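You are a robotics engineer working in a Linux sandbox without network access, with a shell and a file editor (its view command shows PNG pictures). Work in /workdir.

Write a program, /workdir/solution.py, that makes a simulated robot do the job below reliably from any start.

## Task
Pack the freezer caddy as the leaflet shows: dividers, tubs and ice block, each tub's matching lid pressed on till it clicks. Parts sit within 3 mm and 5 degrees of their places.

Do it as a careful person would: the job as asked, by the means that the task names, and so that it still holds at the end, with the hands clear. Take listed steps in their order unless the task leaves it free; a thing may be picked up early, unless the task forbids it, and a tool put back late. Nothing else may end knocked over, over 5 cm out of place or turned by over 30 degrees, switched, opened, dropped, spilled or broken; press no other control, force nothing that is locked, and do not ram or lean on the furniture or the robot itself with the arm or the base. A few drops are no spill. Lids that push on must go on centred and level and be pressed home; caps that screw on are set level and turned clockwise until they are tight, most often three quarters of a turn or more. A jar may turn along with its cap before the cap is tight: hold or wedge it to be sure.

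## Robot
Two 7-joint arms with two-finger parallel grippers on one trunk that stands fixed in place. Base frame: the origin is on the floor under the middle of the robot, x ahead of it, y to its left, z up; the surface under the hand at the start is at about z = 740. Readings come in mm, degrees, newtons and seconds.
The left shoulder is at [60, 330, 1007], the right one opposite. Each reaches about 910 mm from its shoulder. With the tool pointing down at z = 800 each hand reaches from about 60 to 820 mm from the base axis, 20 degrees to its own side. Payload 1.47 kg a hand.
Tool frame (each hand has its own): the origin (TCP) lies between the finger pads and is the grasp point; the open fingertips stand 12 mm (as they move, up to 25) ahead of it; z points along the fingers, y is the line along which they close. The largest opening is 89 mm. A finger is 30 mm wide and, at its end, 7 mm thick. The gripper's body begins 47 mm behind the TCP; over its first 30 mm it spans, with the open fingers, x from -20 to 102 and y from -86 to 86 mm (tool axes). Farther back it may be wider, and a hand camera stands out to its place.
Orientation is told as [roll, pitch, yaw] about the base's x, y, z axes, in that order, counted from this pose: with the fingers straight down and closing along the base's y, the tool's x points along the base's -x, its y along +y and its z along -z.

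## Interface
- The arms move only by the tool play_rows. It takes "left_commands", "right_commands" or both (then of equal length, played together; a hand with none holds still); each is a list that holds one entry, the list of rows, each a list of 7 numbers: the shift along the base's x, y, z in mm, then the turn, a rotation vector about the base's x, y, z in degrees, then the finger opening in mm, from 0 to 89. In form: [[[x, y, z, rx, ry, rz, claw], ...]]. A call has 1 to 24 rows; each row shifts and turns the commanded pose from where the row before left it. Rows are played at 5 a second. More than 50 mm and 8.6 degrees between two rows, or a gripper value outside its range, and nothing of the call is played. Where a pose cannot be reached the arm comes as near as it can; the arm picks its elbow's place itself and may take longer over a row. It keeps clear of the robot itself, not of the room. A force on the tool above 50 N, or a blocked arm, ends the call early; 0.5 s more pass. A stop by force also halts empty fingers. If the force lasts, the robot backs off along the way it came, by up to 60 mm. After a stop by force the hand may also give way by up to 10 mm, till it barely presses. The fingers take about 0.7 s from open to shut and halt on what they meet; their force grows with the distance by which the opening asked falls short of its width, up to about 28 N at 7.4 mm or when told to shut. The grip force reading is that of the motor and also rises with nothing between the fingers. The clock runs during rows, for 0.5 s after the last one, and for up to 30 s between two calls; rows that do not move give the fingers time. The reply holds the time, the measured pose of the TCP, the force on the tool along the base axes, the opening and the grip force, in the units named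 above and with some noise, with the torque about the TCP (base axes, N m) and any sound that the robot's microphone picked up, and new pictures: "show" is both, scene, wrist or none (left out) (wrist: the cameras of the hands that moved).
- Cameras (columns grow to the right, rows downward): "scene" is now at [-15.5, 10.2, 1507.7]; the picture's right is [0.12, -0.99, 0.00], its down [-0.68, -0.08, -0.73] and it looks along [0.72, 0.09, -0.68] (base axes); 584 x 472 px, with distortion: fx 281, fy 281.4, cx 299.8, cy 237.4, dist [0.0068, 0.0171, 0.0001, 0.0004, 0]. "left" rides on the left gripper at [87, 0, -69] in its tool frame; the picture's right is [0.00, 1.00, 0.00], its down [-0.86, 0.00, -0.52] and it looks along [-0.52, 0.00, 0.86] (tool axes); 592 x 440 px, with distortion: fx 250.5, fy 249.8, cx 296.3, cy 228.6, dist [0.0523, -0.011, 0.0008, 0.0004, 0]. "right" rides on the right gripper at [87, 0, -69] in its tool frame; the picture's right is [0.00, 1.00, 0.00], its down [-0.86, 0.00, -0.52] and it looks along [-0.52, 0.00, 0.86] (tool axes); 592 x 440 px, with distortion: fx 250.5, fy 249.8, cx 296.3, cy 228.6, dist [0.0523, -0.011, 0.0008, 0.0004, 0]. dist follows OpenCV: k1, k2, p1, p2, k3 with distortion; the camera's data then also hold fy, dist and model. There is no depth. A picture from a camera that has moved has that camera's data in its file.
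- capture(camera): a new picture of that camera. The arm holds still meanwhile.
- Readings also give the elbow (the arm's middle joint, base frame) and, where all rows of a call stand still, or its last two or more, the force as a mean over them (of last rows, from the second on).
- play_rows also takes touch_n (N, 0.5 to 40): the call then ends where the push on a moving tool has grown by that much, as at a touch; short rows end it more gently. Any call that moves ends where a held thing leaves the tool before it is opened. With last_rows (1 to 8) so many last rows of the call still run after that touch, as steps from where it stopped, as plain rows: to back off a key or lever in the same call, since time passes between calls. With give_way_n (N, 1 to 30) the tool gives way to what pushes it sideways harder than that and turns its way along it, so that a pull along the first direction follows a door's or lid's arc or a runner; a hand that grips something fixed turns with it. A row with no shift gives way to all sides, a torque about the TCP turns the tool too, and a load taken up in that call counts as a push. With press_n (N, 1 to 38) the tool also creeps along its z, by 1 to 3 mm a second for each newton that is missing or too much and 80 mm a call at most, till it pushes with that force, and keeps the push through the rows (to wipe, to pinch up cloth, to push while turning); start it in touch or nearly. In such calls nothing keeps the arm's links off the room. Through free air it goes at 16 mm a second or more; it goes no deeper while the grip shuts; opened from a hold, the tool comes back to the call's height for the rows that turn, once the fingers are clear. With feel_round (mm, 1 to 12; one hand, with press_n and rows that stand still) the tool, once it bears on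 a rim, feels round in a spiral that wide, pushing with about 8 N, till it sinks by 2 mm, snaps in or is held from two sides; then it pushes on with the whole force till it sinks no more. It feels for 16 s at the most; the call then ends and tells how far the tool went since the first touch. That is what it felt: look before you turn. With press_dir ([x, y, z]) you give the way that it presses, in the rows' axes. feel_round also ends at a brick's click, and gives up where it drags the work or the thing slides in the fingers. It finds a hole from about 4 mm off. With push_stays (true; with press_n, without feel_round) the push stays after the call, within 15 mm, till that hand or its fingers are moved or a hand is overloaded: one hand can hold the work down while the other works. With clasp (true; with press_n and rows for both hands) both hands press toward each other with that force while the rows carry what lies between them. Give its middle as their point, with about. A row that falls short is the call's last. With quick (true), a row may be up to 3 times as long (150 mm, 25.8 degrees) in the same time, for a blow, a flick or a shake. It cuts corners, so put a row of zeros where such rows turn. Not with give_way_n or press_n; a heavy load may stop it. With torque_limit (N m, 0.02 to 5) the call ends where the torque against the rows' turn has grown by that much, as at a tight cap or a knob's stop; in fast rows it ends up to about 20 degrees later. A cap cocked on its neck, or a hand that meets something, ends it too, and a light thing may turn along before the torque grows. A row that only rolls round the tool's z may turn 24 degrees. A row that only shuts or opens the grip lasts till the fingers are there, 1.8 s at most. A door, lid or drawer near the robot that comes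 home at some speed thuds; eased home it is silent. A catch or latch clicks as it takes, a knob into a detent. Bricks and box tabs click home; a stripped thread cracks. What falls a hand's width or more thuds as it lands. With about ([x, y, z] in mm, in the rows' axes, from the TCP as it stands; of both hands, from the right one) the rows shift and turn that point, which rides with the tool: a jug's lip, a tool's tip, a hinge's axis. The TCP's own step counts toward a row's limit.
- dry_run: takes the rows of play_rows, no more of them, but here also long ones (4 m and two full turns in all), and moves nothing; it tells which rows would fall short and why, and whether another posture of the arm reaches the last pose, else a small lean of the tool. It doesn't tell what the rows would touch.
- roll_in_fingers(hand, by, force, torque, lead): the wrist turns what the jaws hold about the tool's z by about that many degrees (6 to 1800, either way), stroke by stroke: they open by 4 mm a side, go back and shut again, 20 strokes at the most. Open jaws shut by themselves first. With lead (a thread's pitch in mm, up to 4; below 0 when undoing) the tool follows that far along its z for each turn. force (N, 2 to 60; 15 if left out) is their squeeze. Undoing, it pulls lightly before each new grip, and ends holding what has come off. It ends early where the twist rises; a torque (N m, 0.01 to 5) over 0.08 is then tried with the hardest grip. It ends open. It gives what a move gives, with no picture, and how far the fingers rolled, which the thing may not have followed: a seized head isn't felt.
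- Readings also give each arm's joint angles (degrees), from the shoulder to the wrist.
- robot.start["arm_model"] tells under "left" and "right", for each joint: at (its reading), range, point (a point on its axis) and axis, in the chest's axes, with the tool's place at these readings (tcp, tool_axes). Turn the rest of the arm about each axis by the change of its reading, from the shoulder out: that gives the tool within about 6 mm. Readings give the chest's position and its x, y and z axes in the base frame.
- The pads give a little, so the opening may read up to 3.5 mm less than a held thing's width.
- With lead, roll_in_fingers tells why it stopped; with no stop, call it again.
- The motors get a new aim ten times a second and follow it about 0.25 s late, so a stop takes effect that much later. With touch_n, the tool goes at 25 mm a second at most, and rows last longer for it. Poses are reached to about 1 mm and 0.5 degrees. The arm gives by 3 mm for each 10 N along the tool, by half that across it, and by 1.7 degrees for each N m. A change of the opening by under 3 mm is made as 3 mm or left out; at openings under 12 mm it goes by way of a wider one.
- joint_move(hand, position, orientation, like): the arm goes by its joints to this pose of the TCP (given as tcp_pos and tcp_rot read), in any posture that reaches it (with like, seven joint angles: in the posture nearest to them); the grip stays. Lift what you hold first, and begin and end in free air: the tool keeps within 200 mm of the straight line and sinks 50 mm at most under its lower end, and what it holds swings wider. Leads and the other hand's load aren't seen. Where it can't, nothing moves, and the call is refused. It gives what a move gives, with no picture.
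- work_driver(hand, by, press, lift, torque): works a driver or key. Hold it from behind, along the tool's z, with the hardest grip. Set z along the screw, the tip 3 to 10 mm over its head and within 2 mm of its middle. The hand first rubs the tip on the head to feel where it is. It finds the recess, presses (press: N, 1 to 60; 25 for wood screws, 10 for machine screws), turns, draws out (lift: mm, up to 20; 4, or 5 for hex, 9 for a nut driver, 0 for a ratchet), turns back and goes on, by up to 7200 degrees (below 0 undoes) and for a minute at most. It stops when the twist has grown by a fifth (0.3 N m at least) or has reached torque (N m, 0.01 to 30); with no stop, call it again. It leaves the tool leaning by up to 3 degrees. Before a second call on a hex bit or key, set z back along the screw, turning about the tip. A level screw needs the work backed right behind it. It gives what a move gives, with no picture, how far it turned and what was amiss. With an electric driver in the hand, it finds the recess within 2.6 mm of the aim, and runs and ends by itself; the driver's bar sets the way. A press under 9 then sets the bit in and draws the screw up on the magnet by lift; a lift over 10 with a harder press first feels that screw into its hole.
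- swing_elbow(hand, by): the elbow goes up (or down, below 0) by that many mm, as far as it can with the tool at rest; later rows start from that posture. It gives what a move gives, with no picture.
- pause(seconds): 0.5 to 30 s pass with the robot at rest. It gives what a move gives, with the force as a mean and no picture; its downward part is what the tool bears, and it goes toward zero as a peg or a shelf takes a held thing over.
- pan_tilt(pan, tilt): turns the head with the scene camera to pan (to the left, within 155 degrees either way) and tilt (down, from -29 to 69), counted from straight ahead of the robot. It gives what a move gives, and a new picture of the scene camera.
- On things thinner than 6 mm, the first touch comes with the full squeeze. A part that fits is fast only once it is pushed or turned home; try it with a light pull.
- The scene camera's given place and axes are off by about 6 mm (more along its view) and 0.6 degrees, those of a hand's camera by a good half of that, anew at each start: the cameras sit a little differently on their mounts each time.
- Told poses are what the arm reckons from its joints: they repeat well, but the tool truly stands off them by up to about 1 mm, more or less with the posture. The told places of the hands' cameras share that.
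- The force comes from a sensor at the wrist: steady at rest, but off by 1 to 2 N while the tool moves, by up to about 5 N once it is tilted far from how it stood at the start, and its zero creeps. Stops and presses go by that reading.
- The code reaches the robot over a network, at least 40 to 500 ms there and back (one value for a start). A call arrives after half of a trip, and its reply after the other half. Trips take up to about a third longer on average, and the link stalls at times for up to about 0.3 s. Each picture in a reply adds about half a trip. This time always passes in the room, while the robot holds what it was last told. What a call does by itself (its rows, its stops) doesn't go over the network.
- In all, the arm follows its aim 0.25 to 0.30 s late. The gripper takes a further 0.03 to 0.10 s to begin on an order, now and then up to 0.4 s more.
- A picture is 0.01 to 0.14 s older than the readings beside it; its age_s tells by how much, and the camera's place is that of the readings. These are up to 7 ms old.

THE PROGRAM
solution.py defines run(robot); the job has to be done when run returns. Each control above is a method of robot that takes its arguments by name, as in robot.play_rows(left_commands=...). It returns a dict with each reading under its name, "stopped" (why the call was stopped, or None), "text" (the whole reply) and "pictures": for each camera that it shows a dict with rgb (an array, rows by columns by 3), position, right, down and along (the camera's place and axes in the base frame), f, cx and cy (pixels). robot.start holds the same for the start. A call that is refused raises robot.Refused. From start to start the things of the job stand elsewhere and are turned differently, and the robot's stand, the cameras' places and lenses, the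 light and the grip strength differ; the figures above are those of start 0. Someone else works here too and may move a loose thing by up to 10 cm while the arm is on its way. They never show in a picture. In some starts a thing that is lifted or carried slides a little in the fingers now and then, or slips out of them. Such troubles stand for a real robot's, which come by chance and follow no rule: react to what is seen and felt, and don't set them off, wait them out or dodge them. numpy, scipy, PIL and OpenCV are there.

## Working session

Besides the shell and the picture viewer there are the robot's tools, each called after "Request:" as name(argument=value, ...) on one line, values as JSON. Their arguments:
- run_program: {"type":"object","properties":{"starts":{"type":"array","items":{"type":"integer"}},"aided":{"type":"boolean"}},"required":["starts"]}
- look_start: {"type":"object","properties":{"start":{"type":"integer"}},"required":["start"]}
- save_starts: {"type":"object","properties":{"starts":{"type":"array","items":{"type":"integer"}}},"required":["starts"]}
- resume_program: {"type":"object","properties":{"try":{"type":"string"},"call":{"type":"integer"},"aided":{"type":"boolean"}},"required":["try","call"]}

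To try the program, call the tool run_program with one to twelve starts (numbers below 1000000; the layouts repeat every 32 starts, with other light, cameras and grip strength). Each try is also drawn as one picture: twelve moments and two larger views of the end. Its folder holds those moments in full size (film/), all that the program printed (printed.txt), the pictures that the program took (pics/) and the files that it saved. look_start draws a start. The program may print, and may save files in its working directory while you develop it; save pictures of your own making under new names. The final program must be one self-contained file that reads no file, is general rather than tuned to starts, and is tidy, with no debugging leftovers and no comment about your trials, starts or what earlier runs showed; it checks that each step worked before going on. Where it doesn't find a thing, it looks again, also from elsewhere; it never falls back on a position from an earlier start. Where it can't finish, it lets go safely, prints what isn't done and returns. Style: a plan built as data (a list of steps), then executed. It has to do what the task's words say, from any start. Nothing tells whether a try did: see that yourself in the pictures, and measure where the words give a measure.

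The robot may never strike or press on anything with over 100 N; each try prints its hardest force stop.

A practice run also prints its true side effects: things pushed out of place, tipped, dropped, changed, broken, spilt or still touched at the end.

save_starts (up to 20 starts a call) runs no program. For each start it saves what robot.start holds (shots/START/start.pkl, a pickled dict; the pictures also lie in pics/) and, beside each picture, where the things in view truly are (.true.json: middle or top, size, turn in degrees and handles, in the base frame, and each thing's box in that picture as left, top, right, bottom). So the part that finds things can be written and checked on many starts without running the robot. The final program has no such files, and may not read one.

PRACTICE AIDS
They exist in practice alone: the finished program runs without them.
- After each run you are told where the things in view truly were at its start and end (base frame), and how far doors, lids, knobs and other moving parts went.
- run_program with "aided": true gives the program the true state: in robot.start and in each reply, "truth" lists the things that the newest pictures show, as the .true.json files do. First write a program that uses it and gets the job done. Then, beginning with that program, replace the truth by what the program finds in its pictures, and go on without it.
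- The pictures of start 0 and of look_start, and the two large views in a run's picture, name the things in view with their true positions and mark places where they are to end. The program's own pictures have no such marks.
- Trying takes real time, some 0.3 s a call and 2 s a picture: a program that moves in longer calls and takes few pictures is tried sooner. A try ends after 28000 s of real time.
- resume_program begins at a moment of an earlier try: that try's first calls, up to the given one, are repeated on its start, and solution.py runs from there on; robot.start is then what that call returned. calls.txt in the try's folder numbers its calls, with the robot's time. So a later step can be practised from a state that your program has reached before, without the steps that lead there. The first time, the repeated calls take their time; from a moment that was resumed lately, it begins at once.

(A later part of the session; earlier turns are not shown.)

View /workdir/runs/041_start183/film.png

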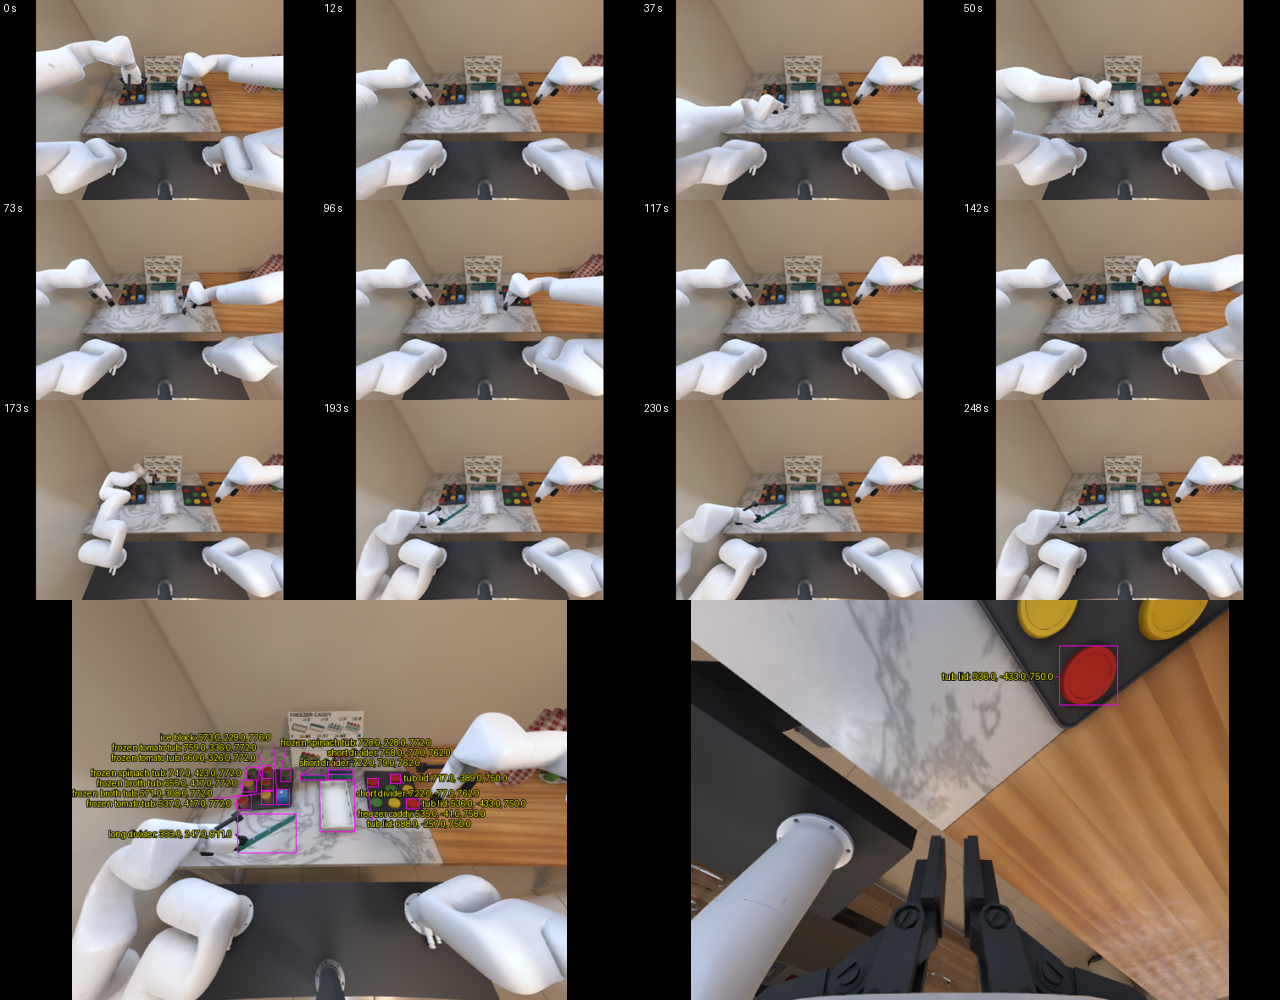

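View /workdir/runs/041_start190/film.png

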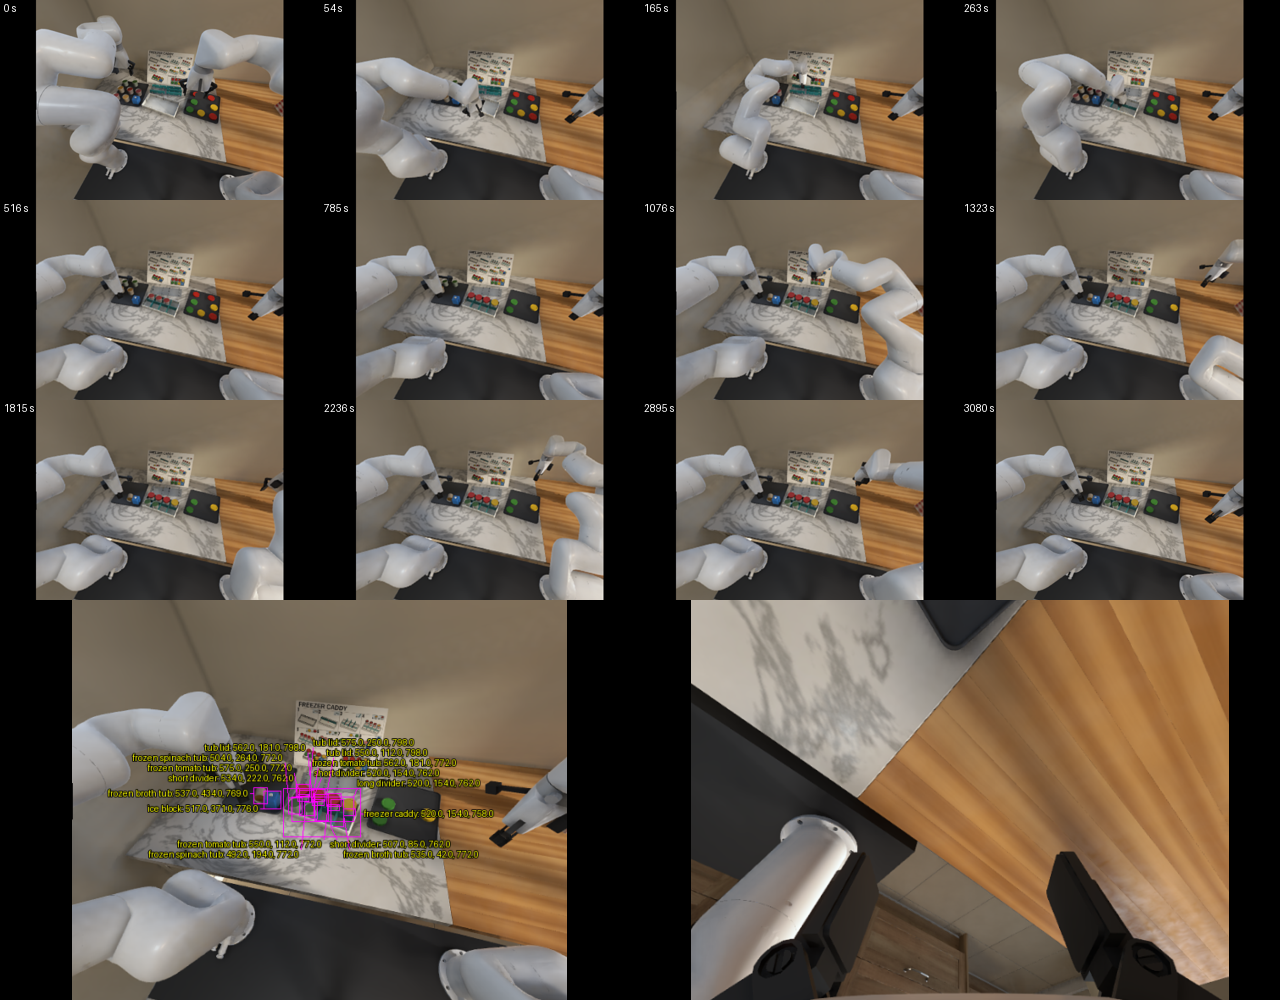

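```bash
cd /workdir && ls src; grep -n "^def \|^class \|^    def " src/*.py | cut -c1-150 | tail -150
```

```text
a_geometry.py
b_vision.py
c_things.py
c_ways.py
d_arm.py
e_grips.py
e_pinches.py
f_packer.py
g_plan.py
shim.py
src/c_things.py:40:    def distance(self, points):
src/c_things.py:46:    def middle(self):
src/c_things.py:50:    def standing(self):
src/c_things.py:55:def divider(name, length, notches=()):
src/c_things.py:64:def rim_edges():
src/c_things.py:72:def food_edges(colour):
src/c_things.py:78:def lid_edges(colour, foot):
src/c_things.py:101:def refit(views, thing, within, hiding=(), rise=1):
src/c_things.py:108:def laid_out(views, images, heights, reach=520):
src/c_things.py:117:def blobs(grid, mask, z):
src/c_things.py:125:def best_match(grid, layer, kind):
src/c_things.py:137:def find_caddy(views):
src/c_things.py:143:def find_parts(views):
src/c_things.py:160:def find_trays(views):
src/c_ways.py:5:def coloured_body(kind):
src/c_ways.py:15:def evidence(view, kind, known):
src/c_ways.py:22:def sightings(views, kind, known, middle, reach):
src/c_ways.py:39:def covered(views, maps, points):
src/c_ways.py:54:def fit_silhouette(views, kind, point, known):
src/c_ways.py:66:    def overlap(points):
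src/c_ways.py:70:    def loss(pose):
src/c_ways.py:74:    def refined(pose, size, tries):
src/c_ways.py:91:def right_way_round(views, kind, pose):
src/c_ways.py:108:    def contrast(pose):
src/c_ways.py:120:def sharpened(views, kind, pose, known):
src/c_ways.py:140:def find_stray(views, kind, point, known):
src/d_arm.py:16:def swing_and_yaw(R):
src/d_arm.py:24:class Arm:
src/d_arm.py:27:    def __init__(self, body, side):
src/d_arm.py:35:    def read(self, name):
src/d_arm.py:39:    def pose(self):
src/d_arm.py:44:    def gap(self):
src/d_arm.py:48:    def force(self):
src/d_arm.py:51:    def stretch(self, pose):
src/d_arm.py:56:    def forearm(self, pose):
src/d_arm.py:67:    def twist(self, pose):
src/d_arm.py:71:    def strain(self, pose):
src/d_arm.py:82:    def within_reach(self, pose):
src/d_arm.py:87:    def path(self, start, twist, goal, step, pivot):
src/d_arm.py:105:    def play(self, poses, **options):
src/d_arm.py:117:    def move(self, *goals, step=45.0, pivot=np.zeros(3), touch=None):
src/d_arm.py:141:    def raise_elbow(self):
src/d_arm.py:149:    def turned_over(self, joint):
src/d_arm.py:153:    def way_up(self, held=NOTHING):
src/d_arm.py:157:    def go_home(self):
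src/d_arm.py:170:    def press(self, force, sink):
src/d_arm.py:186:    def set_claw(self, opening):
src/d_arm.py:191:    def holding(self):
src/d_arm.py:194:    def shut_on(self, width, less, more):
src/d_arm.py:203:    def look(self):
src/d_arm.py:207:    def calibrate(self):
src/d_arm.py:227:class Body:
src/d_arm.py:230:    def __init__(self, robot):
src/d_arm.py:235:    def call(self, control, **arguments):
src/d_arm.py:245:    def other(self, arm):
src/e_grips.py:6:class Handle:
src/e_grips.py:16:def handle_of(kind):
src/e_grips.py:31:def opening_for(width):
src/e_grips.py:36:def holds(handle):
src/e_grips.py:47:def gripper_points(width):
src/e_grips.py:58:def room_cost(tool, points, obstacles):
src/e_grips.py:64:def reach_cost(arm, tool):
src/e_grips.py:68:def lifted(tool, held=NOTHING, height=CLEAR):
src/e_grips.py:74:def viewpoint(tool, point, bearing):
src/e_grips.py:82:class Grip:
src/e_grips.py:91:    def tool_on(self, thing):
src/e_grips.py:95:def best_frame(arm, width, hold, pose, frames, obstacles):
src/e_grips.py:107:def choose_grip(arms, thing, around_thing, place, around_place, handle=None):
src/e_pinches.py:11:class Pinch:
src/e_pinches.py:20:def pinch_lines(kind):
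src/e_pinches.py:35:def pinches(kind):
src/e_pinches.py:52:def gripper_cloud(width):
src/e_pinches.py:59:class Handover:
src/e_pinches.py:66:def plan_handover(giver, first, taker, kind):
src/e_pinches.py:87:class Rescue:
src/e_pinches.py:99:def rescue_options(arms, thing, fixed, movable, failed):
src/e_pinches.py:119:def plan_rescue(arms, thing, fixed, movable, failed):
src/e_pinches.py:136:def way_out(points, shifts, margins):
src/e_pinches.py:138:    def crowding(shift):
src/e_pinches.py:145:def free_spot(load, obstacles):
src/f_packer.py:11:class Step:
src/f_packer.py:20:    def pose(self):
src/f_packer.py:23:    def __str__(self):
src/f_packer.py:28:class Load:
src/f_packer.py:38:    def points(self):
src/f_packer.py:41:    def locate(self, view):
src/f_packer.py:60:def mouth_of(place):
src/f_packer.py:65:def rack_under(divider_pose):
src/f_packer.py:73:def leaflet_behind(divider_pose):
src/f_packer.py:79:class Packer:
src/f_packer.py:82:    def __init__(self, robot, plan):
src/f_packer.py:89:    def use(self, arm):
src/f_packer.py:97:    def sweep(self, arm, x, aside, z, tilt):
src/f_packer.py:106:    def survey(self):
src/f_packer.py:133:    def examine(self, kind, point):
src/f_packer.py:151:    def caddy_at(self, pose):
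src/f_packer.py:156:    def note(self, thing):
src/f_packer.py:162:    def missing(self):
src/f_packer.py:166:    def packed(self):
src/f_packer.py:169:    def known(self):
src/f_packer.py:172:    def obstacles(self, beside):
src/f_packer.py:176:    def spot(self, thing, view, within):
src/f_packer.py:184:    def fit_caddy(self, views, guess, hiding):
src/f_packer.py:190:    def spot_caddy(self, arm, view, hiding):
src/f_packer.py:209:    def choose(self, step):
src/f_packer.py:220:    def approach(self, thing, grip):
src/f_packer.py:230:    def grip(self, thing, grip):
src/f_packer.py:246:    def lift_off(self, height):
src/f_packer.py:258:    def slide(self, thing, grip, shift):
src/f_packer.py:266:    def draw_clear(self, lid):
src/f_packer.py:277:    def take(self, step):
src/f_packer.py:292:    def find_place(self, step):
src/f_packer.py:315:    def set_down(self, step, hover, touch, proud):
src/f_packer.py:336:    def release(self, load):
src/f_packer.py:343:    def press_on(self, arm, top, proud, force):
src/f_packer.py:363:    def inspect(self, step, arm):
src/f_packer.py:383:    def centre(self, step, arm, allowed):
src/f_packer.py:395:    def pinch(self, arm, pose, pinch):
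src/f_packer.py:407:    def hand_over(self, handover):
src/f_packer.py:423:    def put_down(self):
src/f_packer.py:436:    def seize(self, plan):
src/f_packer.py:452:    def plan_for(self, thing, movable=()):
src/f_packer.py:456:    def rescue(self, plan):
src/f_packer.py:467:    def find_again(self, thing):
src/f_packer.py:471:    def shift_caddy(self, stray):
src/f_packer.py:484:    def draw_out(self, plan):
src/f_packer.py:502:    def resisted(self, thing):
src/f_packer.py:506:    def tidy(self):
src/f_packer.py:531:    def slot(self, step):
src/f_packer.py:539:    def stand(self, step):
src/f_packer.py:545:    def cap(self, step):
src/f_packer.py:559:    def check(self, step):
src/f_packer.py:565:    def let_go(self):
src/f_packer.py:574:    def get_bearings(self):
src/f_packer.py:582:    def do(self, step):
src/g_plan.py:11:def row(skill, kinds, y, foods):
src/g_plan.py:32:def run(robot):
src/shim.py:11:class _Proxy:
src/shim.py:12:    def __init__(s, r):
src/shim.py:15:    def __getattr__(s, n):
src/shim.py:23:def _t(t): return t and (t.kind.name, t.kind.size, t.kind.corner, t.kind.wall, t.pose.p, t.pose.R)
src/shim.py:24:def _u(t): return t and Thing(_KINDS.get(t[0]) or Kind(t[0], t[1], t[2], wall=t[3], colour='any' if t[0] == 'leaflet' else 'white'), Po
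src/shim.py:25:def _state(p):
src/shim.py:29:def _restore(p):
src/shim.py:40:def _init2(self, *a):
src/shim.py:45:def _do2(self, step):
src/shim.py:49:def _tidy2(self):
src/shim.py:53:def _look2(self):
src/shim.py:58:def print(*a): _OUT.append(' '.join([f'[{_BASE + len(_LOG)}]', *map(str, a)]))
src/shim.py:59:def run(robot):
```

```bash
cd /workdir && ls runs/041_start183/pics | tail -8; ls runs/041_start183 runs/041_start190; grep -n "" runs/041_start190/calls.txt | awk 'NR>520 && NR<640' | cut -d: -f2 | tr '\n' ';'; cat m67.py; ls -la --time-style=full-iso runs/041_*/printed.txt
```

```text
083_right.json
083_right.png
087_left.json
087_left.png
091_left.json
091_left.png
098_left.json
098_left.png
runs/041_start183:
calls.txt
film
film.png
pics
printed.txt
solution.py

runs/041_start190:
calls.txt
film
film.png
pics
printed.txt
solution.py
521 997.9 s play_rows;522 1003.5 s play_rows;523 1006.4 s play_rows;524 1006.7 s capture;525 1010.2 s play_rows;526 1010.5 s capture;527 1014.5 s play_rows;528 1014.8 s capture;529 1018.3 s play_rows;530 1018.6 s capture;531 1020.4 s play_rows;532 1026.0 s play_rows;533 1029.2 s play_rows;534 1029.5 s capture;535 1033.1 s play_rows;536 1033.4 s capture;537 1037.4 s play_rows;538 1037.7 s capture;539 1041.2 s play_rows;540 1041.5 s capture;541 1047.5 s play_rows;542 1049.1 s play_rows;543 1051.9 s play_rows;544 1052.2 s capture;545 1054.4 s play_rows;546 1054.7 s capture;547 1057.0 s play_rows;548 1057.3 s capture;549 1059.7 s play_rows;550 1060.0 s capture;551 1064.0 s play_rows;552 1065.6 s swing_elbow;553 1068.4 s play_rows;554 1068.7 s capture;555 1071.1 s play_rows;556 1071.4 s capture;557 1073.8 s play_rows;558 1074.0 s capture;559 1076.4 s play_rows;560 1076.7 s capture;561 1079.9 s play_rows;562 1084.1 s play_rows;563 1084.4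 s capture;564 1088.0 s play_rows;565 1088.3 s capture;566 1092.3 s play_rows;567 1092.6 s capture;568 1096.2 s play_rows;569 1096.5 s capture;570 1098.2 s play_rows;571 1103.8 s play_rows;572 1106.9 s play_rows;573 1107.2 s capture;574 1110.7 s play_rows;575 1111.0 s capture;576 1115.0 s play_rows;577 1115.3 s capture;578 1118.8 s play_rows;579 1119.1 s capture;580 1120.9 s play_rows;581 1126.5 s play_rows;582 1129.3 s play_rows;583 1129.6 s capture;584 1133.2 s play_rows;585 1133.5 s capture;586 1137.4 s play_rows;587 1137.7 s capture;588 1141.3 s play_rows;589 1141.6 s capture;590 1147.7 s play_rows;591 1148.9 s play_rows;592 1150.7 s swing_elbow;593 1153.3 s play_rows;594 1153.6 s capture;595 1156.0 s play_rows;596 1156.3 s capture;597 1158.7 s play_rows;598 1159.9 s swing_elbow;599 1160.2 s capture;600 1162.6 s play_rows;601 1163.0 s capture;602 1166.8 s play_rows;603 1169.4 s play_rows;604 1169.7 s capture;605 1172.1 s play_rows;606 1172.4 s capture;607 1174.8 s play_rows;608 1175.0 s capture;609 1177.4 s play_rows;610 1177.7 s capture;611 1180.8 s play_rows;612 1184.8 s play_rows;613 1185.1 s capture;614 1188.7 s play_rows;615 1188.9 s capture;616 1192.9 s play_rows;617 1193.2 s capture;618 1196.8 s play_rows;619 1197.0 s capture;620 1198.8 s play_rows;621 1204.4 s play_rows;622 1207.3 s play_rows;623 1207.5 s capture;624 1211.1 s play_rows;625 1211.4 s capture;626 1215.4 s play_rows;627 1215.7 s capture;628 1219.3 s play_rows;629 1219.5 s capture;630 1225.5 s play_rows;631 1227.5 s play_rows;632 1229.4 s swing_elbow;633 1231.4 s play_rows;634 1234.0 s play_rows;635 1234.3 s capture;636 1237.9 s play_rows;637 1238.2 s capture;638 1242.2 s play_rows;639 1242.5 s capture;import glob,json,os,cv2,numpy as np
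from dev import *
def raw(run,name):
    f=f'runs/{run}/pics/{name}.png'; j=json.load(open(f[:-4]+'.json')); j['rgb']=cv2.imread(f)[...,::-1]
    u,_,vt=np.linalg.svd(np.c_[j['right'],j['down'],j['along']]); cam=Pose(j['position'],u@vt)
    M=np.c_[[0,1,0],[-0.857,0,-0.515],[-0.515,0,0.857]]
    return View(j,cam@Pose(CAMERA_IN_TOOL,M).inverse(),89)
if __name__=='__main__':
    ims=[]
    for n in (412,414,416,418,341,343,346,348):
        v=raw('039_start161',f'{n}_right'); c=np.int32(v.project(np.array([731,-315,750.]))*3); im=np.pad(show(v,3),((200,200),(200,200),(0,0))); ims.append(im[c[1]+40:c[1]+360,c[0]+40:c[0]+360])
    cv2.imwrite('view/a.png',tile(ims,4)[...,::-1])
-rw-r--r-- 1 agent agent   21 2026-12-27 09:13:20.607374071 +0000 runs/041_start161/printed.txt
-rw-r--r-- 1 agent agent  880 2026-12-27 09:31:05.579326244 +0000 runs/041_start180/printed.txt
-rw-r--r-- 1 agent agent   21 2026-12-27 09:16:09.279366496 +0000 runs/041_start181/printed.txt
-rw-r--r-- 1 agent agent   21 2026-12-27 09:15:04.731369395 +0000 runs/041_start182/printed.txt
-rw-r--r-- 1 agent agent 2652 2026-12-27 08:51:20.939433336 +0000 runs/041_start183/printed.txt
-rw-r--r-- 1 agent agent   21 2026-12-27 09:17:54.055361791 +0000 runs/041_start184/printed.txt
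-rw-r--r-- 1 agent agent   21 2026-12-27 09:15:53.227367217 +0000 runs/041_start185/printed.txt
-rw-r--r-- 1 agent agent  396 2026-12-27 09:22:21.719349770 +0000 runs/041_start186/printed.txt
-rw-r--r-- 1 agent agent  313 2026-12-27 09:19:28.919357531 +0000 runs/041_start187/printed.txt
-rw-r--r-- 1 agent agent  591 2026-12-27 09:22:35.299349160 +0000 runs/041_start188/printed.txt
-rw-r--r-- 1 agent agent   21 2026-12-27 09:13:55.459372506 +0000 runs/041_start189/printed.txt
-rw-r--r-- 1 agent agent 2196 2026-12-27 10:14:40.971208790 +0000 runs/041_start190/printed.txt
```

```bash
cd /workdir && cat src/f_packer.py
```

```text
# ---------------------------------------------------------------- skills

ATTEMPTS = 8
BARELY_SEEN = 0.4               # the share of an outline that is left where glare or a neighbour hides the rest
FOOD_UNDER = {lid: food for food, lid in LIDS.items()}


@dataclass(eq=False)
class Step:
    """One part and its place in the caddy, whose x runs to the right and whose y runs to the back."""
    skill: str
    kind: Kind
    x: float
    y: float
    yaw: float = 0.0

    @property
    def pose(self):
        return upright((self.x, self.y, FLOOR - TABLE + (LID_SEAT if self.skill == "cap" else 0)), self.yaw)

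    def __str__(self):
        return f"the {self.kind.name} at {self.x:.0f}, {self.y:.0f} mm from the caddy's middle"


@dataclass
class Load:
    """A thing in a hand."""
    arm: Arm
    kind: Kind
    grasp: Pose                 # the tool's pose in the thing's frame
    width: float                # between the pads
    lay: np.ndarray             # the thing's axes in which it can be put down from this grip
    tare: float = 0.0           # the upward force that the hand read before it gripped

    @property
    def points(self):
        return self.grasp.local(self.kind.hull())

    def locate(self, view):
        """Corrects the grasp by where the hand's camera sees the thing, which may have slid between the pads."""
        if not self.arm.holding:
            raise Trouble(f"the {self.kind.name} has slipped out of the fingers")
        guess = view.tool @ self.grasp.inverse()
        pads = upright(view.tool.world(Z * 15), heading(view.tool.R[:, 1]) - 90)
        level = fit_outline([view], self.kind.shape, guess, (3, 1.5, 0.5, 0, 0, 1.5), (4, 2, 1.5), axes=pads)
        slid = self.kind not in DIVIDERS and fit_outline([view], self.kind.shape, guess, (5, 1.5, 5, 0, 6, 1.5),
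                                                         (8, 4, 2, 1.5), axes=pads)
        print("   in hand", level.change, round(level.support, 2), level.count, *(("slid", slid.change, round(slid.support, 2), slid.doubt[[2, 4]]) if slid is not False else ())) #DBG
        if slid and (not level or np.any(np.abs(slid.change[[2, 4]]) > 1.5 + 3 * slid.doubt[[2, 4]])):
            self.grasp = slid.pose.inverse() @ view.tool
            print("   SLID") #DBG
        elif level.support > BARELY_SEEN:
            self.grasp = level.pose.shifted(-Z * level.change[2]).inverse() @ view.tool
        else:
            raise Trouble(f"the {self.kind.name} does not lie in the fingers as it should")


def mouth_of(place):
    """The point over a place in the caddy at which a camera is aimed."""
    return np.r_[place.p[:2], FLOOR + 40]


def rack_under(divider_pose):
    """The rack's plate and the posts between which the dividers stand; the long one stands in the last row."""
    last_row = upright(divider_pose.p, wrap(divider_pose.yaw + 90, 180) - 90)
    posts = [Thing(Kind("post", (10, 14, 14)), last_row @ Pose(foot))
             for foot in corners((-125, -31, 31, 125), (0, -36, -72), (0,))]
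    return posts + [Thing(Kind("plate", (298, 99, 4)), last_row @ Pose((0, -36, -4)))]


def leaflet_behind(divider_pose):
    """The leaflet, which leans back behind the rack."""
    foot = Pose((divider_pose.p[0] + 35, divider_pose.p[1], FLOOR), turn(Y * -60) @ turn(Z * 90))
    return Thing(Kind("leaflet", (430, 330, 10), colour="any"), foot @ Pose((0, -165, -10)))


class Packer:
    """What is known of the table, and the skills that pack the caddy."""

    def __init__(self, robot, plan):
        self.body, self.plan = Body(robot), plan
        self.arms = (self.body.left, self.body.right)
        self.caddy, self.leaflet, self.load = None, None, None
        self.loose, self.trays, self.rack, self.done, self.failed_grips = [], [], [], [], []
        self.unsure, self.caddy_shifted, self.surveys = True, False, 0

    def use(self, arm):
        self.body.other(arm).go_home()
        if arm.turned_over(SHOULDER_ROLL) or arm.turned_over(WRIST_ROLL):
            arm.go_home()
        return arm

    # Looking

    def sweep(self, arm, x, aside, z, tilt):
        """Views from above, along the arm's half of the table."""
        self.use(arm).claw = 10
        views = []
        for y in (480, 340, 180, 20) if arm.sign > 0 else (-420, -280, -120, 40):
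            arm.move(camera_over(np.array([x, min(y + aside, 480), z], float), 180, tilt))
            views.append(arm.look())
        return views

    def survey(self):
        """Looks over the table with both hands' cameras, and from other places while something is missing."""
        caddy, untouched = None, not self.caddy
        self.surveys += 1
        for number, line in enumerate(((600, 0, 1090, 28), (700, 30, 1060, 20), (480, -40, 1080, 15))):
            sweeps = [self.sweep(arm, *line) for arm in self.arms]
            if number == 0:
                self.trays = find_trays(sum(sweeps, []))
                self.loose = [thing for thing in self.loose
                              if thing.standing and any(refit(views, thing, 4).support > 0.45 for views in sweeps)]
            caddy = caddy or max(filter(None, map(find_caddy, sweeps)), key=lambda fit: fit.count, default=None)
            if not caddy:
                continue
            self.caddy = self.caddy_at(caddy.pose)
            if untouched:
                for _, thing in sorted([entry for views in sweeps for entry in find_parts(views)], key=lambda e: -e[0]):
                    self.note(thing)
            for kind in self.missing():
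                for point in sightings(sum(sweeps, []), kind, self.known(), (560, 0), (330, 640)):
                    if self.examine(kind, point):
                        break
            print("survey", self.caddy.pose.p, self.caddy.pose.yaw, len(self.loose), len(self.trays), [kind.name for kind in self.missing()]) #DBG
            if not self.missing():
                return
        if not caddy:
            raise Trouble("the caddy was not found")

    def examine(self, kind, point):
        """Looks at a place from four sides, and notes how the part lies there. Tells whether there is one.

        The sides change from one survey to the next.
        """
        arm = self.use(self.arms[int(point[1] < 0)])
        arm.claw, views = OPEN, []
        arm.move(*arm.way_up())
        for bearing in np.add((60, 135, 225, 300), 15 * (self.surveys % 3 - 1)):
            tool = Pose(Z * (HIGH + 60), tool_axes(heading(point - arm.shoulder) + bearing * arm.sign))
            arm.move(arm.within_reach(viewpoint(tool, np.minimum(point, (np.inf, 400, np.inf)), 0)))
            views.append(arm.look())
        thing = find_stray(views, kind, point, self.known() + self.rack)
        print("   EXAMINED", kind.name, *((thing.middle, "%.0f" % lean(thing.pose.R[:, 2]), thing.standing) if thing else ()), [(t["centre"], t["tilt"]) for t in self.body.reading.get("truth", []) if t["name"][-3:] in kind.name and flat_distance(t["centre"], point) < 60]) #DBG
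        if thing:
            self.loose.append(thing)
        return bool(thing)

    def caddy_at(self, pose):
        """The caddy, which looks the same both ways round, at this pose and facing as it did before."""
        ahead = self.caddy.pose.yaw if self.caddy else -90
        return Thing(CADDY, upright([*pose.p[:2], TABLE], ahead + wrap(pose.yaw - ahead, 180)))

    def note(self, thing):
        if all(other.distance(thing.pose.p + Z) > 6 for other in self.loose):
            self.loose.append(thing)
            if thing.kind is LONG:
                self.rack, self.leaflet = rack_under(thing.pose), leaflet_behind(thing.pose)

    def missing(self):
        needed = Counter(step.kind for step in self.plan if step.skill != "check" and step not in self.done)
        return list((needed - Counter(thing.kind for thing in self.loose)).elements())

    def packed(self):
        return [Thing(step.kind, self.caddy.pose @ step.pose) for step in self.done]

    def known(self):
        return self.loose + self.packed() + self.trays + [self.caddy] + [self.leaflet] * bool(self.leaflet)

    def obstacles(self, beside):
        """Everything on the table but the parts that stand at that pose."""
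        return [thing for thing in self.known() if thing.kind.wall or flat_distance(thing.pose.p, beside.p) > 10]

    def spot(self, thing, view, within):
        """Corrects a thing's pose by a view from close by."""
        fit = refit([view], thing, within)
        print("   spot", fit.change[[0, 1, 2, 5]], round(fit.support, 2), fit.count) #DBG
        if fit.support < BARELY_SEEN or flat_distance(fit.pose.p, thing.pose.p) > 1.7 * within:
            raise Trouble(f"the {thing.kind.name} is not where it was")
        thing.pose = upright([*fit.pose.p[:2], thing.pose.p[2]], fit.pose.yaw)

    def fit_caddy(self, views, guess, hiding):
        """Fits the caddy together with its dividers, which are seen where the tubs hide its walls."""
        dividers = tuple(step.kind.shape[0].at(step.pose) for step in self.done if step.skill == "slot")
        contents = [(guess @ step.pose).world(step.kind.hull()) for step in self.done if step.skill != "slot"]
        return refit(views, Thing(replace(CADDY, shape=CADDY.shape + dividers), guess), 4, hiding + contents)

    def spot_caddy(self, arm, view, hiding):
        """Corrects the caddy's pose by a view, or searches for it. Tells whether it has been moved."""
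        before = self.caddy.pose
        fit = self.fit_caddy([view], before, hiding)
        print("   caddy", fit.change[[0, 1, 2, 5]], round(fit.support, 2), fit.count, fit.doubt[[0, 1, 5]]) #DBG
        if not fit or fit.support < 0.7:
            arm.move(arm.within_reach(arm.aim.shifted(Z * 90)))
            views = [view, arm.look()]
            found = self.caddy_at(find_caddy(views).pose).pose
            fits = [fit, self.fit_caddy(views, before, hiding), self.fit_caddy(views, found, hiding)]
            print("   second look", [(before.local(f.pose.p), round(f.support, 2)) for f in fits]) #DBG
            fit = max(filter(None, fits), key=lambda fit: fit.count, default=None)
        if not fit:
            raise Trouble("the caddy is not where it was")
        self.caddy = self.caddy_at(fit.pose)
        return flat_distance(before.p, fit.pose.p) > 8

    # Picking

    def choose(self, step):
        """The part that is easiest to bring to the step's place, and the grip for it."""
        place = self.caddy.pose @ step.pose
        things = [thing for thing in self.loose if thing.kind is step.kind]
        things = [thing for thing in things if flat_distance(thing.pose.p, place.p) < 15] or things
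        if not things:
            raise Trouble(f"no {step.kind.name} was found")
        options = [(thing, choose_grip(self.arms, thing, self.obstacles(thing.pose), place, self.obstacles(place)))
                   for thing in things]
        return min(options, key=lambda option: option[1].cost)

    def approach(self, thing, grip):
        """Looks at a loose part from close by, on the way to gripping it."""
        arm, tool, flat = self.use(grip.arm), grip.tool_on(thing), thing.kind in DIVIDERS
        print("   take", arm.side, "cost %.1f" % grip.cost, "at", thing.pose.p, "tilt", *swing_and_yaw(tool.R)) #DBG
        top = np.r_[(tool if flat else thing.pose).p[:2], thing.pose.p[2] + thing.kind.levels[-1]]
        arm.claw = OPEN
        arm.move(lifted(arm.aim), viewpoint(lifted(tool), top, -8 if flat else 18))
        self.loose.remove(thing)
        self.spot(thing, arm.look(), 6)

    def grip(self, thing, grip):
        """Lowers the open fingers round the thing, makes sure that it is still there, and shuts them."""
        arm, kind, handle, tool = grip.arm, thing.kind, grip.handle, grip.tool_on(thing)
        self.failed_grips.append(tool)
        arm.claw = opening_for(handle.width)
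        arm.move(lifted(tool), tool.shifted(Z * (kind.size[2] - handle.low + 6)))
        tare = arm.force[2]
        if arm.move(tool, step=4, touch=5) and arm.pose.p[2] > tool.p[2] + 1:
            raise Trouble(f"the fingers met something beside the {kind.name}")
        self.spot(thing, arm.look(), 3)
        arm.shut_on(handle.width, 3, 1.5)
        self.failed_grips.clear()
        print("   gripped", arm.gap, arm.read("grasp_force"), arm.force, arm.pose.p - tool.p) #DBG
        hold = grip.hold.shifted(Z * (arm.pose.p[2] - tool.p[2]))
        self.load = Load(arm, kind, grip.place @ hold, handle.width, np.eye(3), tare)

    def lift_off(self, height):
        """Raises the load a little, and puts it back if more than its weight hangs on the fingers."""
        load, arm = self.load, self.load.arm
        tool = arm.aim
        arm.move(tool.shifted(Z * height), step=5)
        print("   weighs %.1f" % (load.tare - arm.force[2])) #DBG
        if load.tare - arm.force[2] > load.kind.weight + 1.3:
            self.failed_grips.append(tool)
            arm.move(tool, step=3, touch=6)
            self.release(load)
            raise Trouble(f"something else came up with the {load.kind.name}")

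    def slide(self, thing, grip, shift):
        """Grips a thing and moves it a little way, just off its floor; shift is a pose that leads there."""
        self.grip(thing, grip)
        arm, tool = grip.arm, grip.arm.pose
        arm.move(tool.shifted(Z * 2), (shift @ tool).shifted(Z * 2), step=1)
        arm.move(shift @ tool, step=1, touch=3)
        self.release(self.load)

    def draw_clear(self, lid):
        """Takes a lid by its upper edge and slides it away from the tray's rim."""
        around = self.obstacles(lid.pose)
        shift = way_out(lid.pose.world(circle(30, 3)), circles(8, 16, 24), dict.fromkeys(around, 20))
        around = [thing for thing in around if thing.kind is not TRAY]
        grip = choose_grip(self.arms, lid, around, lid.pose, around, UPPER_EDGE)
        print("   CLEARING", shift) #DBG
        self.approach(lid, grip)
        self.slide(lid, grip, Pose(shift))
        self.loose.append(Thing(lid.kind, lid.pose.shifted(shift)))

    def take(self, step):
        """Grips a part for the step and lifts it clear. Gives the arm that holds it."""
        thing, grip = self.choose(step)
        rim_cost = room_cost(grip.tool_on(thing), gripper_points(grip.handle.width), self.trays)
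        if step.skill == "cap" and rim_cost > COLLISION:
            self.draw_clear(thing)
            thing, grip = self.choose(step)
        self.approach(thing, grip)
        self.grip(thing, grip)
        self.lift_off(14)
        grip.arm.move(lifted(grip.arm.aim, self.load.points))
        return grip.arm

    # Placing

    def find_place(self, step):
        """Carries the load near its place, and gives that place as the hand's camera sees it."""
        load, arm = self.load, self.load.arm
        for _ in range(3):
            place = self.caddy.pose @ step.pose
            above = lifted(place @ load.grasp, load.points)
            station = above.shifted(Z * 50) if step.skill == "slot" else viewpoint(above, mouth_of(place), 18)
            arm.move(station, pivot=load.points.mean(0))
            view = arm.look()
            load.locate(view)
            hiding = [view.tool.world(load.points)]
            if not self.spot_caddy(arm, view, hiding):
                break
        place = self.caddy.pose @ step.pose
        if step.skill == "cap":
            tub = Thing(TUBS[FOOD_UNDER[step.kind]], place.shifted(-Z * LID_SEAT))
            fit = refit([view], tub, 4, hiding)
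            print("   tub", fit.change[:3], round(fit.support, 2), fit.count) #DBG
            if not fit:
                raise Trouble(f"the {tub.kind.name} is not in its place")
            place = Pose([*fit.pose.p[:2], place.p[2]], place.R)
        return place

    def set_down(self, step, hover, touch, proud):
        """Lowers the load into its place from the height hover, and lets go if it is less than proud over it.

        A lid that lands on the rim pushes the tub toward the side to which it is off, so the next aim is the other way.
        """
        load, arm, place, allowance = self.load, self.load.arm, None, np.zeros(3)
        for _ in range(4):
            before, place = place, self.find_place(step)
            if before and step.skill == "cap":
                allowance += unit(before.p - place.p) * min(0.7, 2 * flat_distance(before.p, place.p))
            arm.move(lifted(place @ load.grasp, load.points), (place @ load.grasp).shifted(Z * hover))
            load.locate(arm.look())
            tool = place.shifted(allowance) @ load.grasp
            arm.move(tool.shifted(Z * (hover - 1)), tool.shifted(-Z * 1.0), step=3, touch=touch)
            print("   lowered", arm.pose.p - tool.p, turn_vector(arm.pose.R @ tool.R.T), arm.force) #DBG
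            if arm.pose.p[2] - tool.p[2] < proud:
                self.release(load)
                return place
            arm.move(lifted(arm.aim, load.points), step=12)
        raise Trouble(f"the {step.kind.name} does not go into its place")

    def release(self, load):
        """Opens the fingers and raises them over what they held."""
        arm, self.load = load.arm, None
        arm.set_claw(opening_for(load.width))
        top = arm.aim.world(load.points)[:, 2].max()
        arm.move(lifted(arm.aim, height=top + 8), step=10)

    def press_on(self, arm, top, proud, force):
        """Presses with shut fingers on a thing whose top is to lie at this point, unless it is more than proud over it.

        Gives how far over the point the fingers ended.
        """
        yaw = swing_and_yaw(arm.aim.R)[1]
        tools = [Pose(top, tool_axes(yaw, tilt)) @ Pose((13 * bool(tilt), 0, -fingertip(0)))
                 for tilt in range(0, 35, 5)]
        tool = min(tools, key=lambda tool: arm.strain(tool) + (1 + tool.R[2, 2]) * 20)
        arm.move(tool.shifted(Z * (proud + 15)))
        arm.set_claw(0)
        touched = arm.move(tool.shifted(Z * (proud + 5)), tool.shifted(-Z * 4), step=2.5, touch=4)
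        print("   tips", touched, arm.pose.p - tool.p, *swing_and_yaw(tool.R)) #DBG
        if touched and arm.pose.p[2] - tool.p[2] < proud:
            arm.press(force, proud + 1)
        height = arm.pose.p[2] - tool.p[2]
        print("   height %.1f" % height) #DBG
        arm.move(arm.aim.shifted(Z * 15), step=8)
        return height

    def inspect(self, step, arm):
        """Looks at the part just placed, and once more from higher up if it is not seen. Gives it as it stands."""
        arm.claw, as_seen = OPEN, replace(step.kind, shape=step.kind.shape_in_cell or step.kind.shape)
        for height, bearing in ((50, 16), (100, 5)):
            place = self.caddy.pose @ step.pose
            station = viewpoint(lifted(Pose(place.p, arm.aim.R)).shifted(Z * height), mouth_of(place), bearing)
            if step.skill == "slot":
                station = lifted(arm.aim).shifted(Z * height)
                aside = station.R[:, 1]
                station = station.shifted(60 * aside * np.sign(aside @ (arm.shoulder - station.p)))
            arm.move(lifted(arm.aim), arm.within_reach(station))
            view = arm.look()
            self.spot_caddy(arm, view, [Thing(step.kind, place).hull()])
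            place = self.caddy.pose @ step.pose
            fit = refit([view], Thing(as_seen, place), 4)
            print("   OFF", fit.change[[0, 1, 2, 5]], round(fit.support, 2), fit.count) #DBG
            if fit:
                return Thing(step.kind, upright([*fit.pose.p[:2], place.p[2]], fit.pose.yaw))
        raise Trouble(f"the {step.kind.name} is not seen in its place")

    def centre(self, step, arm, allowed):
        """Checks where the part stands, and shifts it while it is more than allowed off its place."""
        for limit in np.linspace(allowed, 2.4, 4):
            thing, place = self.inspect(step, arm), self.caddy.pose @ step.pose
            if flat_distance(thing.pose.p, place.p) < limit and abs(wrap(thing.pose.yaw - place.yaw)) < 1.5 * limit:
                return
            around = self.obstacles(place)
            self.slide(thing, choose_grip([arm], thing, around, place, around), place @ thing.pose.inverse())
        raise Trouble(f"the {step.kind.name} does not stay in the middle of its place")

    # Setting fallen parts upright

    def pinch(self, arm, pose, pinch):
        """Slides the open fingers over a thing with this pose and shuts them. Gives the tool's pose in its frame."""
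        tool = pose @ pinch.hold
        if arm.move(tool @ Pose(-Z * 12), tool @ Pose(Z * 1.5), step=4, touch=4):
            print("   touched", tool.local(arm.pose.p), arm.force) #DBG
            if tool.local(arm.pose.p)[2] < -pinch.depth - 3:
                raise Trouble("the fingers met something on their way")
        leeway = min(7, pinch.width / 2)
        arm.shut_on(pinch.width, leeway, leeway)
        print("   pinched", arm.side, pinch.width, arm.gap, arm.force, tool.local(arm.pose.p)) #DBG
        return pinch.hold @ Pose(Z * tool.local(arm.pose.p)[2])

    def hand_over(self, handover):
        """Passes the load to the other hand in the air."""
        load, giver, taker = self.load, self.load.arm, self.body.other(self.load.arm)
        giver.move(handover.pose @ load.grasp, pivot=load.points.mean(0))
        taker.claw = opening_for(handover.pinch.width)
        taker.move(handover.pose @ handover.pinch.hold @ Pose(-Z * 70))
        taker.look() #DBG
        try:
            grasp = self.pinch(taker, giver.pose @ load.grasp.inverse(), handover.pinch)
            self.load = Load(taker, load.kind, grasp, taker.gap, np.eye(3))
        finally:
            idle, width = (taker, handover.pinch.width) if self.load is load else (giver, load.width)
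            idle.set_claw(opening_for(width))
            idle.move(idle.aim @ Pose(-Z * 90), step=12)
            idle.go_home()

    def put_down(self):
        """Sets the load on a free spot of the table, and gives that spot."""
        load, arm = self.load, self.load.arm
        spot = free_spot(load, self.known())
        tool = spot @ load.grasp
        arm.move(*arm.way_up(load.points), lifted(tool, load.points, HIGH), pivot=load.points.mean(0))
        arm.move(lifted(tool, load.points))
        arm.move(tool.shifted(-Z * 8), step=5, touch=5)
        print("   put down", spot.p, arm.pose.p - tool.p, arm.force) #DBG
        self.release(load)
        self.failed_grips.clear()
        return spot

    def seize(self, plan):
        """Comes down on a thing and pinches it as planned."""
        thing, arm, pinch = plan.thing, self.use(plan.arm), plan.pinch
        tool = plan.pose @ pinch.hold
        print("   RESCUE", thing.kind.name, arm.side, pinch.hold.p, pinch.width, pinch.depth, *swing_and_yaw(tool.R), *((plan.handover.pinch.hold.p, plan.handover.pinch.depth, "%.1f" % plan.handover.cost) if plan.handover else ())) #DBG
        before = tool @ Pose(-Z * 50)
        self.failed_grips.append(tool)
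        arm.claw = opening_for(pinch.width)
        arm.move(*arm.way_up(), arm.within_reach(lifted(before, height=HIGH)))
        if arm.move(before, step=5, touch=5):
            raise Trouble(f"the hand met something over the {thing.kind.name}")
        tare = arm.force[2]
        grasp = self.pinch(arm, plan.pose, pinch)
        self.failed_grips.pop()
        return Load(arm, thing.kind, grasp, arm.gap, plan.pose.R if plan.handover else np.eye(3), tare)

    def plan_for(self, thing, movable=()):
        fixed = [other for other in self.known() + self.rack if other is not thing and other not in movable]
        return plan_rescue(self.arms, thing, fixed, movable, self.failed_grips)

    def rescue(self, plan):
        """Picks up a part and stands it on a free spot of the table."""
        thing, arm = plan.thing, plan.arm
        self.loose.remove(thing)
        self.load = self.seize(plan)
        self.lift_off(30)
        if plan.handover:
            arm.move(*arm.way_up(self.load.points))
            self.hand_over(plan.handover)
        self.find_again(Thing(thing.kind, self.put_down()))

    def find_again(self, thing):
        if not self.examine(thing.kind, thing.middle):
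            raise Trouble(f"the {thing.kind.name} is not where it should be")

    def shift_caddy(self, stray):
        """Slides the caddy by its wall a little way off a part that has fallen beside it."""
        foot = self.caddy.pose.world(CADDY.shape[0].points * (1, 1, 0.1))
        shift = way_out(foot, circle(32), {**dict.fromkeys(self.loose + self.trays + self.rack, 5), stray: 60})
        wall = self.seize(self.plan_for(self.caddy))
        self.caddy_shifted, start = True, wall.arm.pose.p
        try:
            wall.arm.move(wall.arm.aim.shifted(shift), step=4, touch=12)
        finally:
            self.caddy.pose = self.caddy.pose.shifted((wall.arm.pose.p - start) * (1, 1, 0))
            print("   SHIFTED caddy", shift, wall.arm.pose.p - start, wall.arm.force) #DBG
            self.release(wall)

    def draw_out(self, plan):
        """Slides a divider that lies flat under the fingertips, if that makes room. Tells whether it does."""
        thing, arm = plan.thing, plan.arm
        if thing.kind not in DIVIDERS or thing.hull()[:, 2].max() > FLOOR + 4:
            return False
        edges = thing.pose.world(corners(np.linspace(-0.5, 0.5, 21), (0,), (0, 1)) * thing.kind.size)
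        around = [other for other in self.known() + self.rack if other is not thing]
        shift = way_out(edges, circles(0, 7, 14, 21), dict.fromkeys(around, 20))
        if not shift.any():
            return False
        tool = Pose(thing.middle, plan.pose.R @ plan.pinch.hold.R) @ Pose(-Z * fingertip(0))
        self.use(arm).claw = 0
        arm.move(*arm.way_up(), arm.within_reach(lifted(tool, height=HIGH)), lifted(tool))
        arm.move(tool.shifted(-Z * 4), step=4, touch=4)
        arm.move(arm.aim.shifted(-Z * 2), arm.aim.shifted(shift - Z * 2), step=2, touch=15)
        print("   DRAWN", shift, arm.pose.p - tool.p, arm.force) #DBG
        return True

    def resisted(self, thing):
        """Whether a grip has failed on the thing where it is now."""
        return any(thing.distance(tool.world(Z * 20)) < 0 for tool in self.failed_grips)

    def tidy(self):
        """Stands up the parts that have fallen, the uppermost first, and makes room for the fingers where need be."""
        for _ in range(6):
            strays = [thing for thing in self.loose if not thing.standing or self.resisted(thing)]
            if not strays:
                return
            stray = max(strays, key=lambda thing: thing.hull()[:, 2].max())
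            movable = [thing for thing in self.loose if thing.standing and thing is not stray]
            if not self.caddy_shifted and np.any(2 * np.abs(self.caddy.pose.local(stray.middle)[:2]) > CADDY.size[:2]):
                movable.append(self.caddy)
            plan = self.plan_for(stray, movable)
            if plan.blockers: print("   BLOCKED by", [(thing.kind.name, thing.pose.p) for thing in plan.blockers]) #DBG
            if self.caddy in plan.blockers:
                self.shift_caddy(stray)
            elif plan.blockers:
                self.rescue(self.plan_for(plan.blockers[0]))
            elif not ((plan.cramped or self.failed_grips) and self.draw_out(plan)):
                self.rescue(plan)
                continue
            self.loose.remove(stray)
            self.find_again(stray)
        raise Trouble("a part does not stay upright")

    # The skills that the plan names

    def slot(self, step):
        arm = self.take(step)
        place = self.set_down(step, hover=41, touch=6, proud=20)
        if abs(self.press_on(arm, place.p + Z * step.kind.size[2], proud=21, force=8)) > 2.5:
            raise Trouble(f"the {step.kind.name} does not go all the way down")
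        self.inspect(step, arm)
        self.done.append(step)

    def stand(self, step):
        arm = self.take(step)
        self.set_down(step, hover=41, touch=4, proud=10)
        self.centre(step, arm, allowed=1.4)
        self.done.append(step)

    def cap(self, step):
        for _ in range(3):
            arm = self.take(step)
            self.body.clicked = False
            try:
                place = self.set_down(step, hover=15, touch=4, proud=4.5)
                self.press_on(arm, place.p + Z * step.kind.size[2], proud=5, force=38)
            finally:
                self.done += [step] * self.body.clicked
            if self.body.clicked:
                return
            self.loose.append(self.inspect(step, arm))
        raise Trouble(f"the {step.kind.name} does not click")

    def check(self, step):
        self.centre(step, self.use(self.arms[int(step.x > 0)]), allowed=2.0)
        self.done.append(step)

    # Carrying out a step

    def let_go(self):
        """Puts down what a hand still holds, and takes both hands clear."""
        if self.load and self.load.arm.holding:
            self.use(self.load.arm)
            self.put_down()
        self.load = None
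        for arm in sorted(self.arms, key=lambda arm: arm.pose.p[2]):
            arm.go_home()

    def get_bearings(self):
        self.let_go()
        for arm in self.arms:
            if not arm.calibrated:
                self.use(arm).calibrate()
        self.survey()
        self.unsure = False

    def do(self, step):
        """Does a step. After a trouble it looks over the table again and begins the step anew."""
        for _ in range(ATTEMPTS):
            try:
                if self.unsure:
                    self.get_bearings()
                self.tidy()
                getattr(self, step.skill)(step)
            except Trouble as trouble:
                print(f"Trouble with {step}: {trouble}")
                self.unsure = True
            if step in self.done:
                return
        raise Trouble(f"{step} did not succeed")
```

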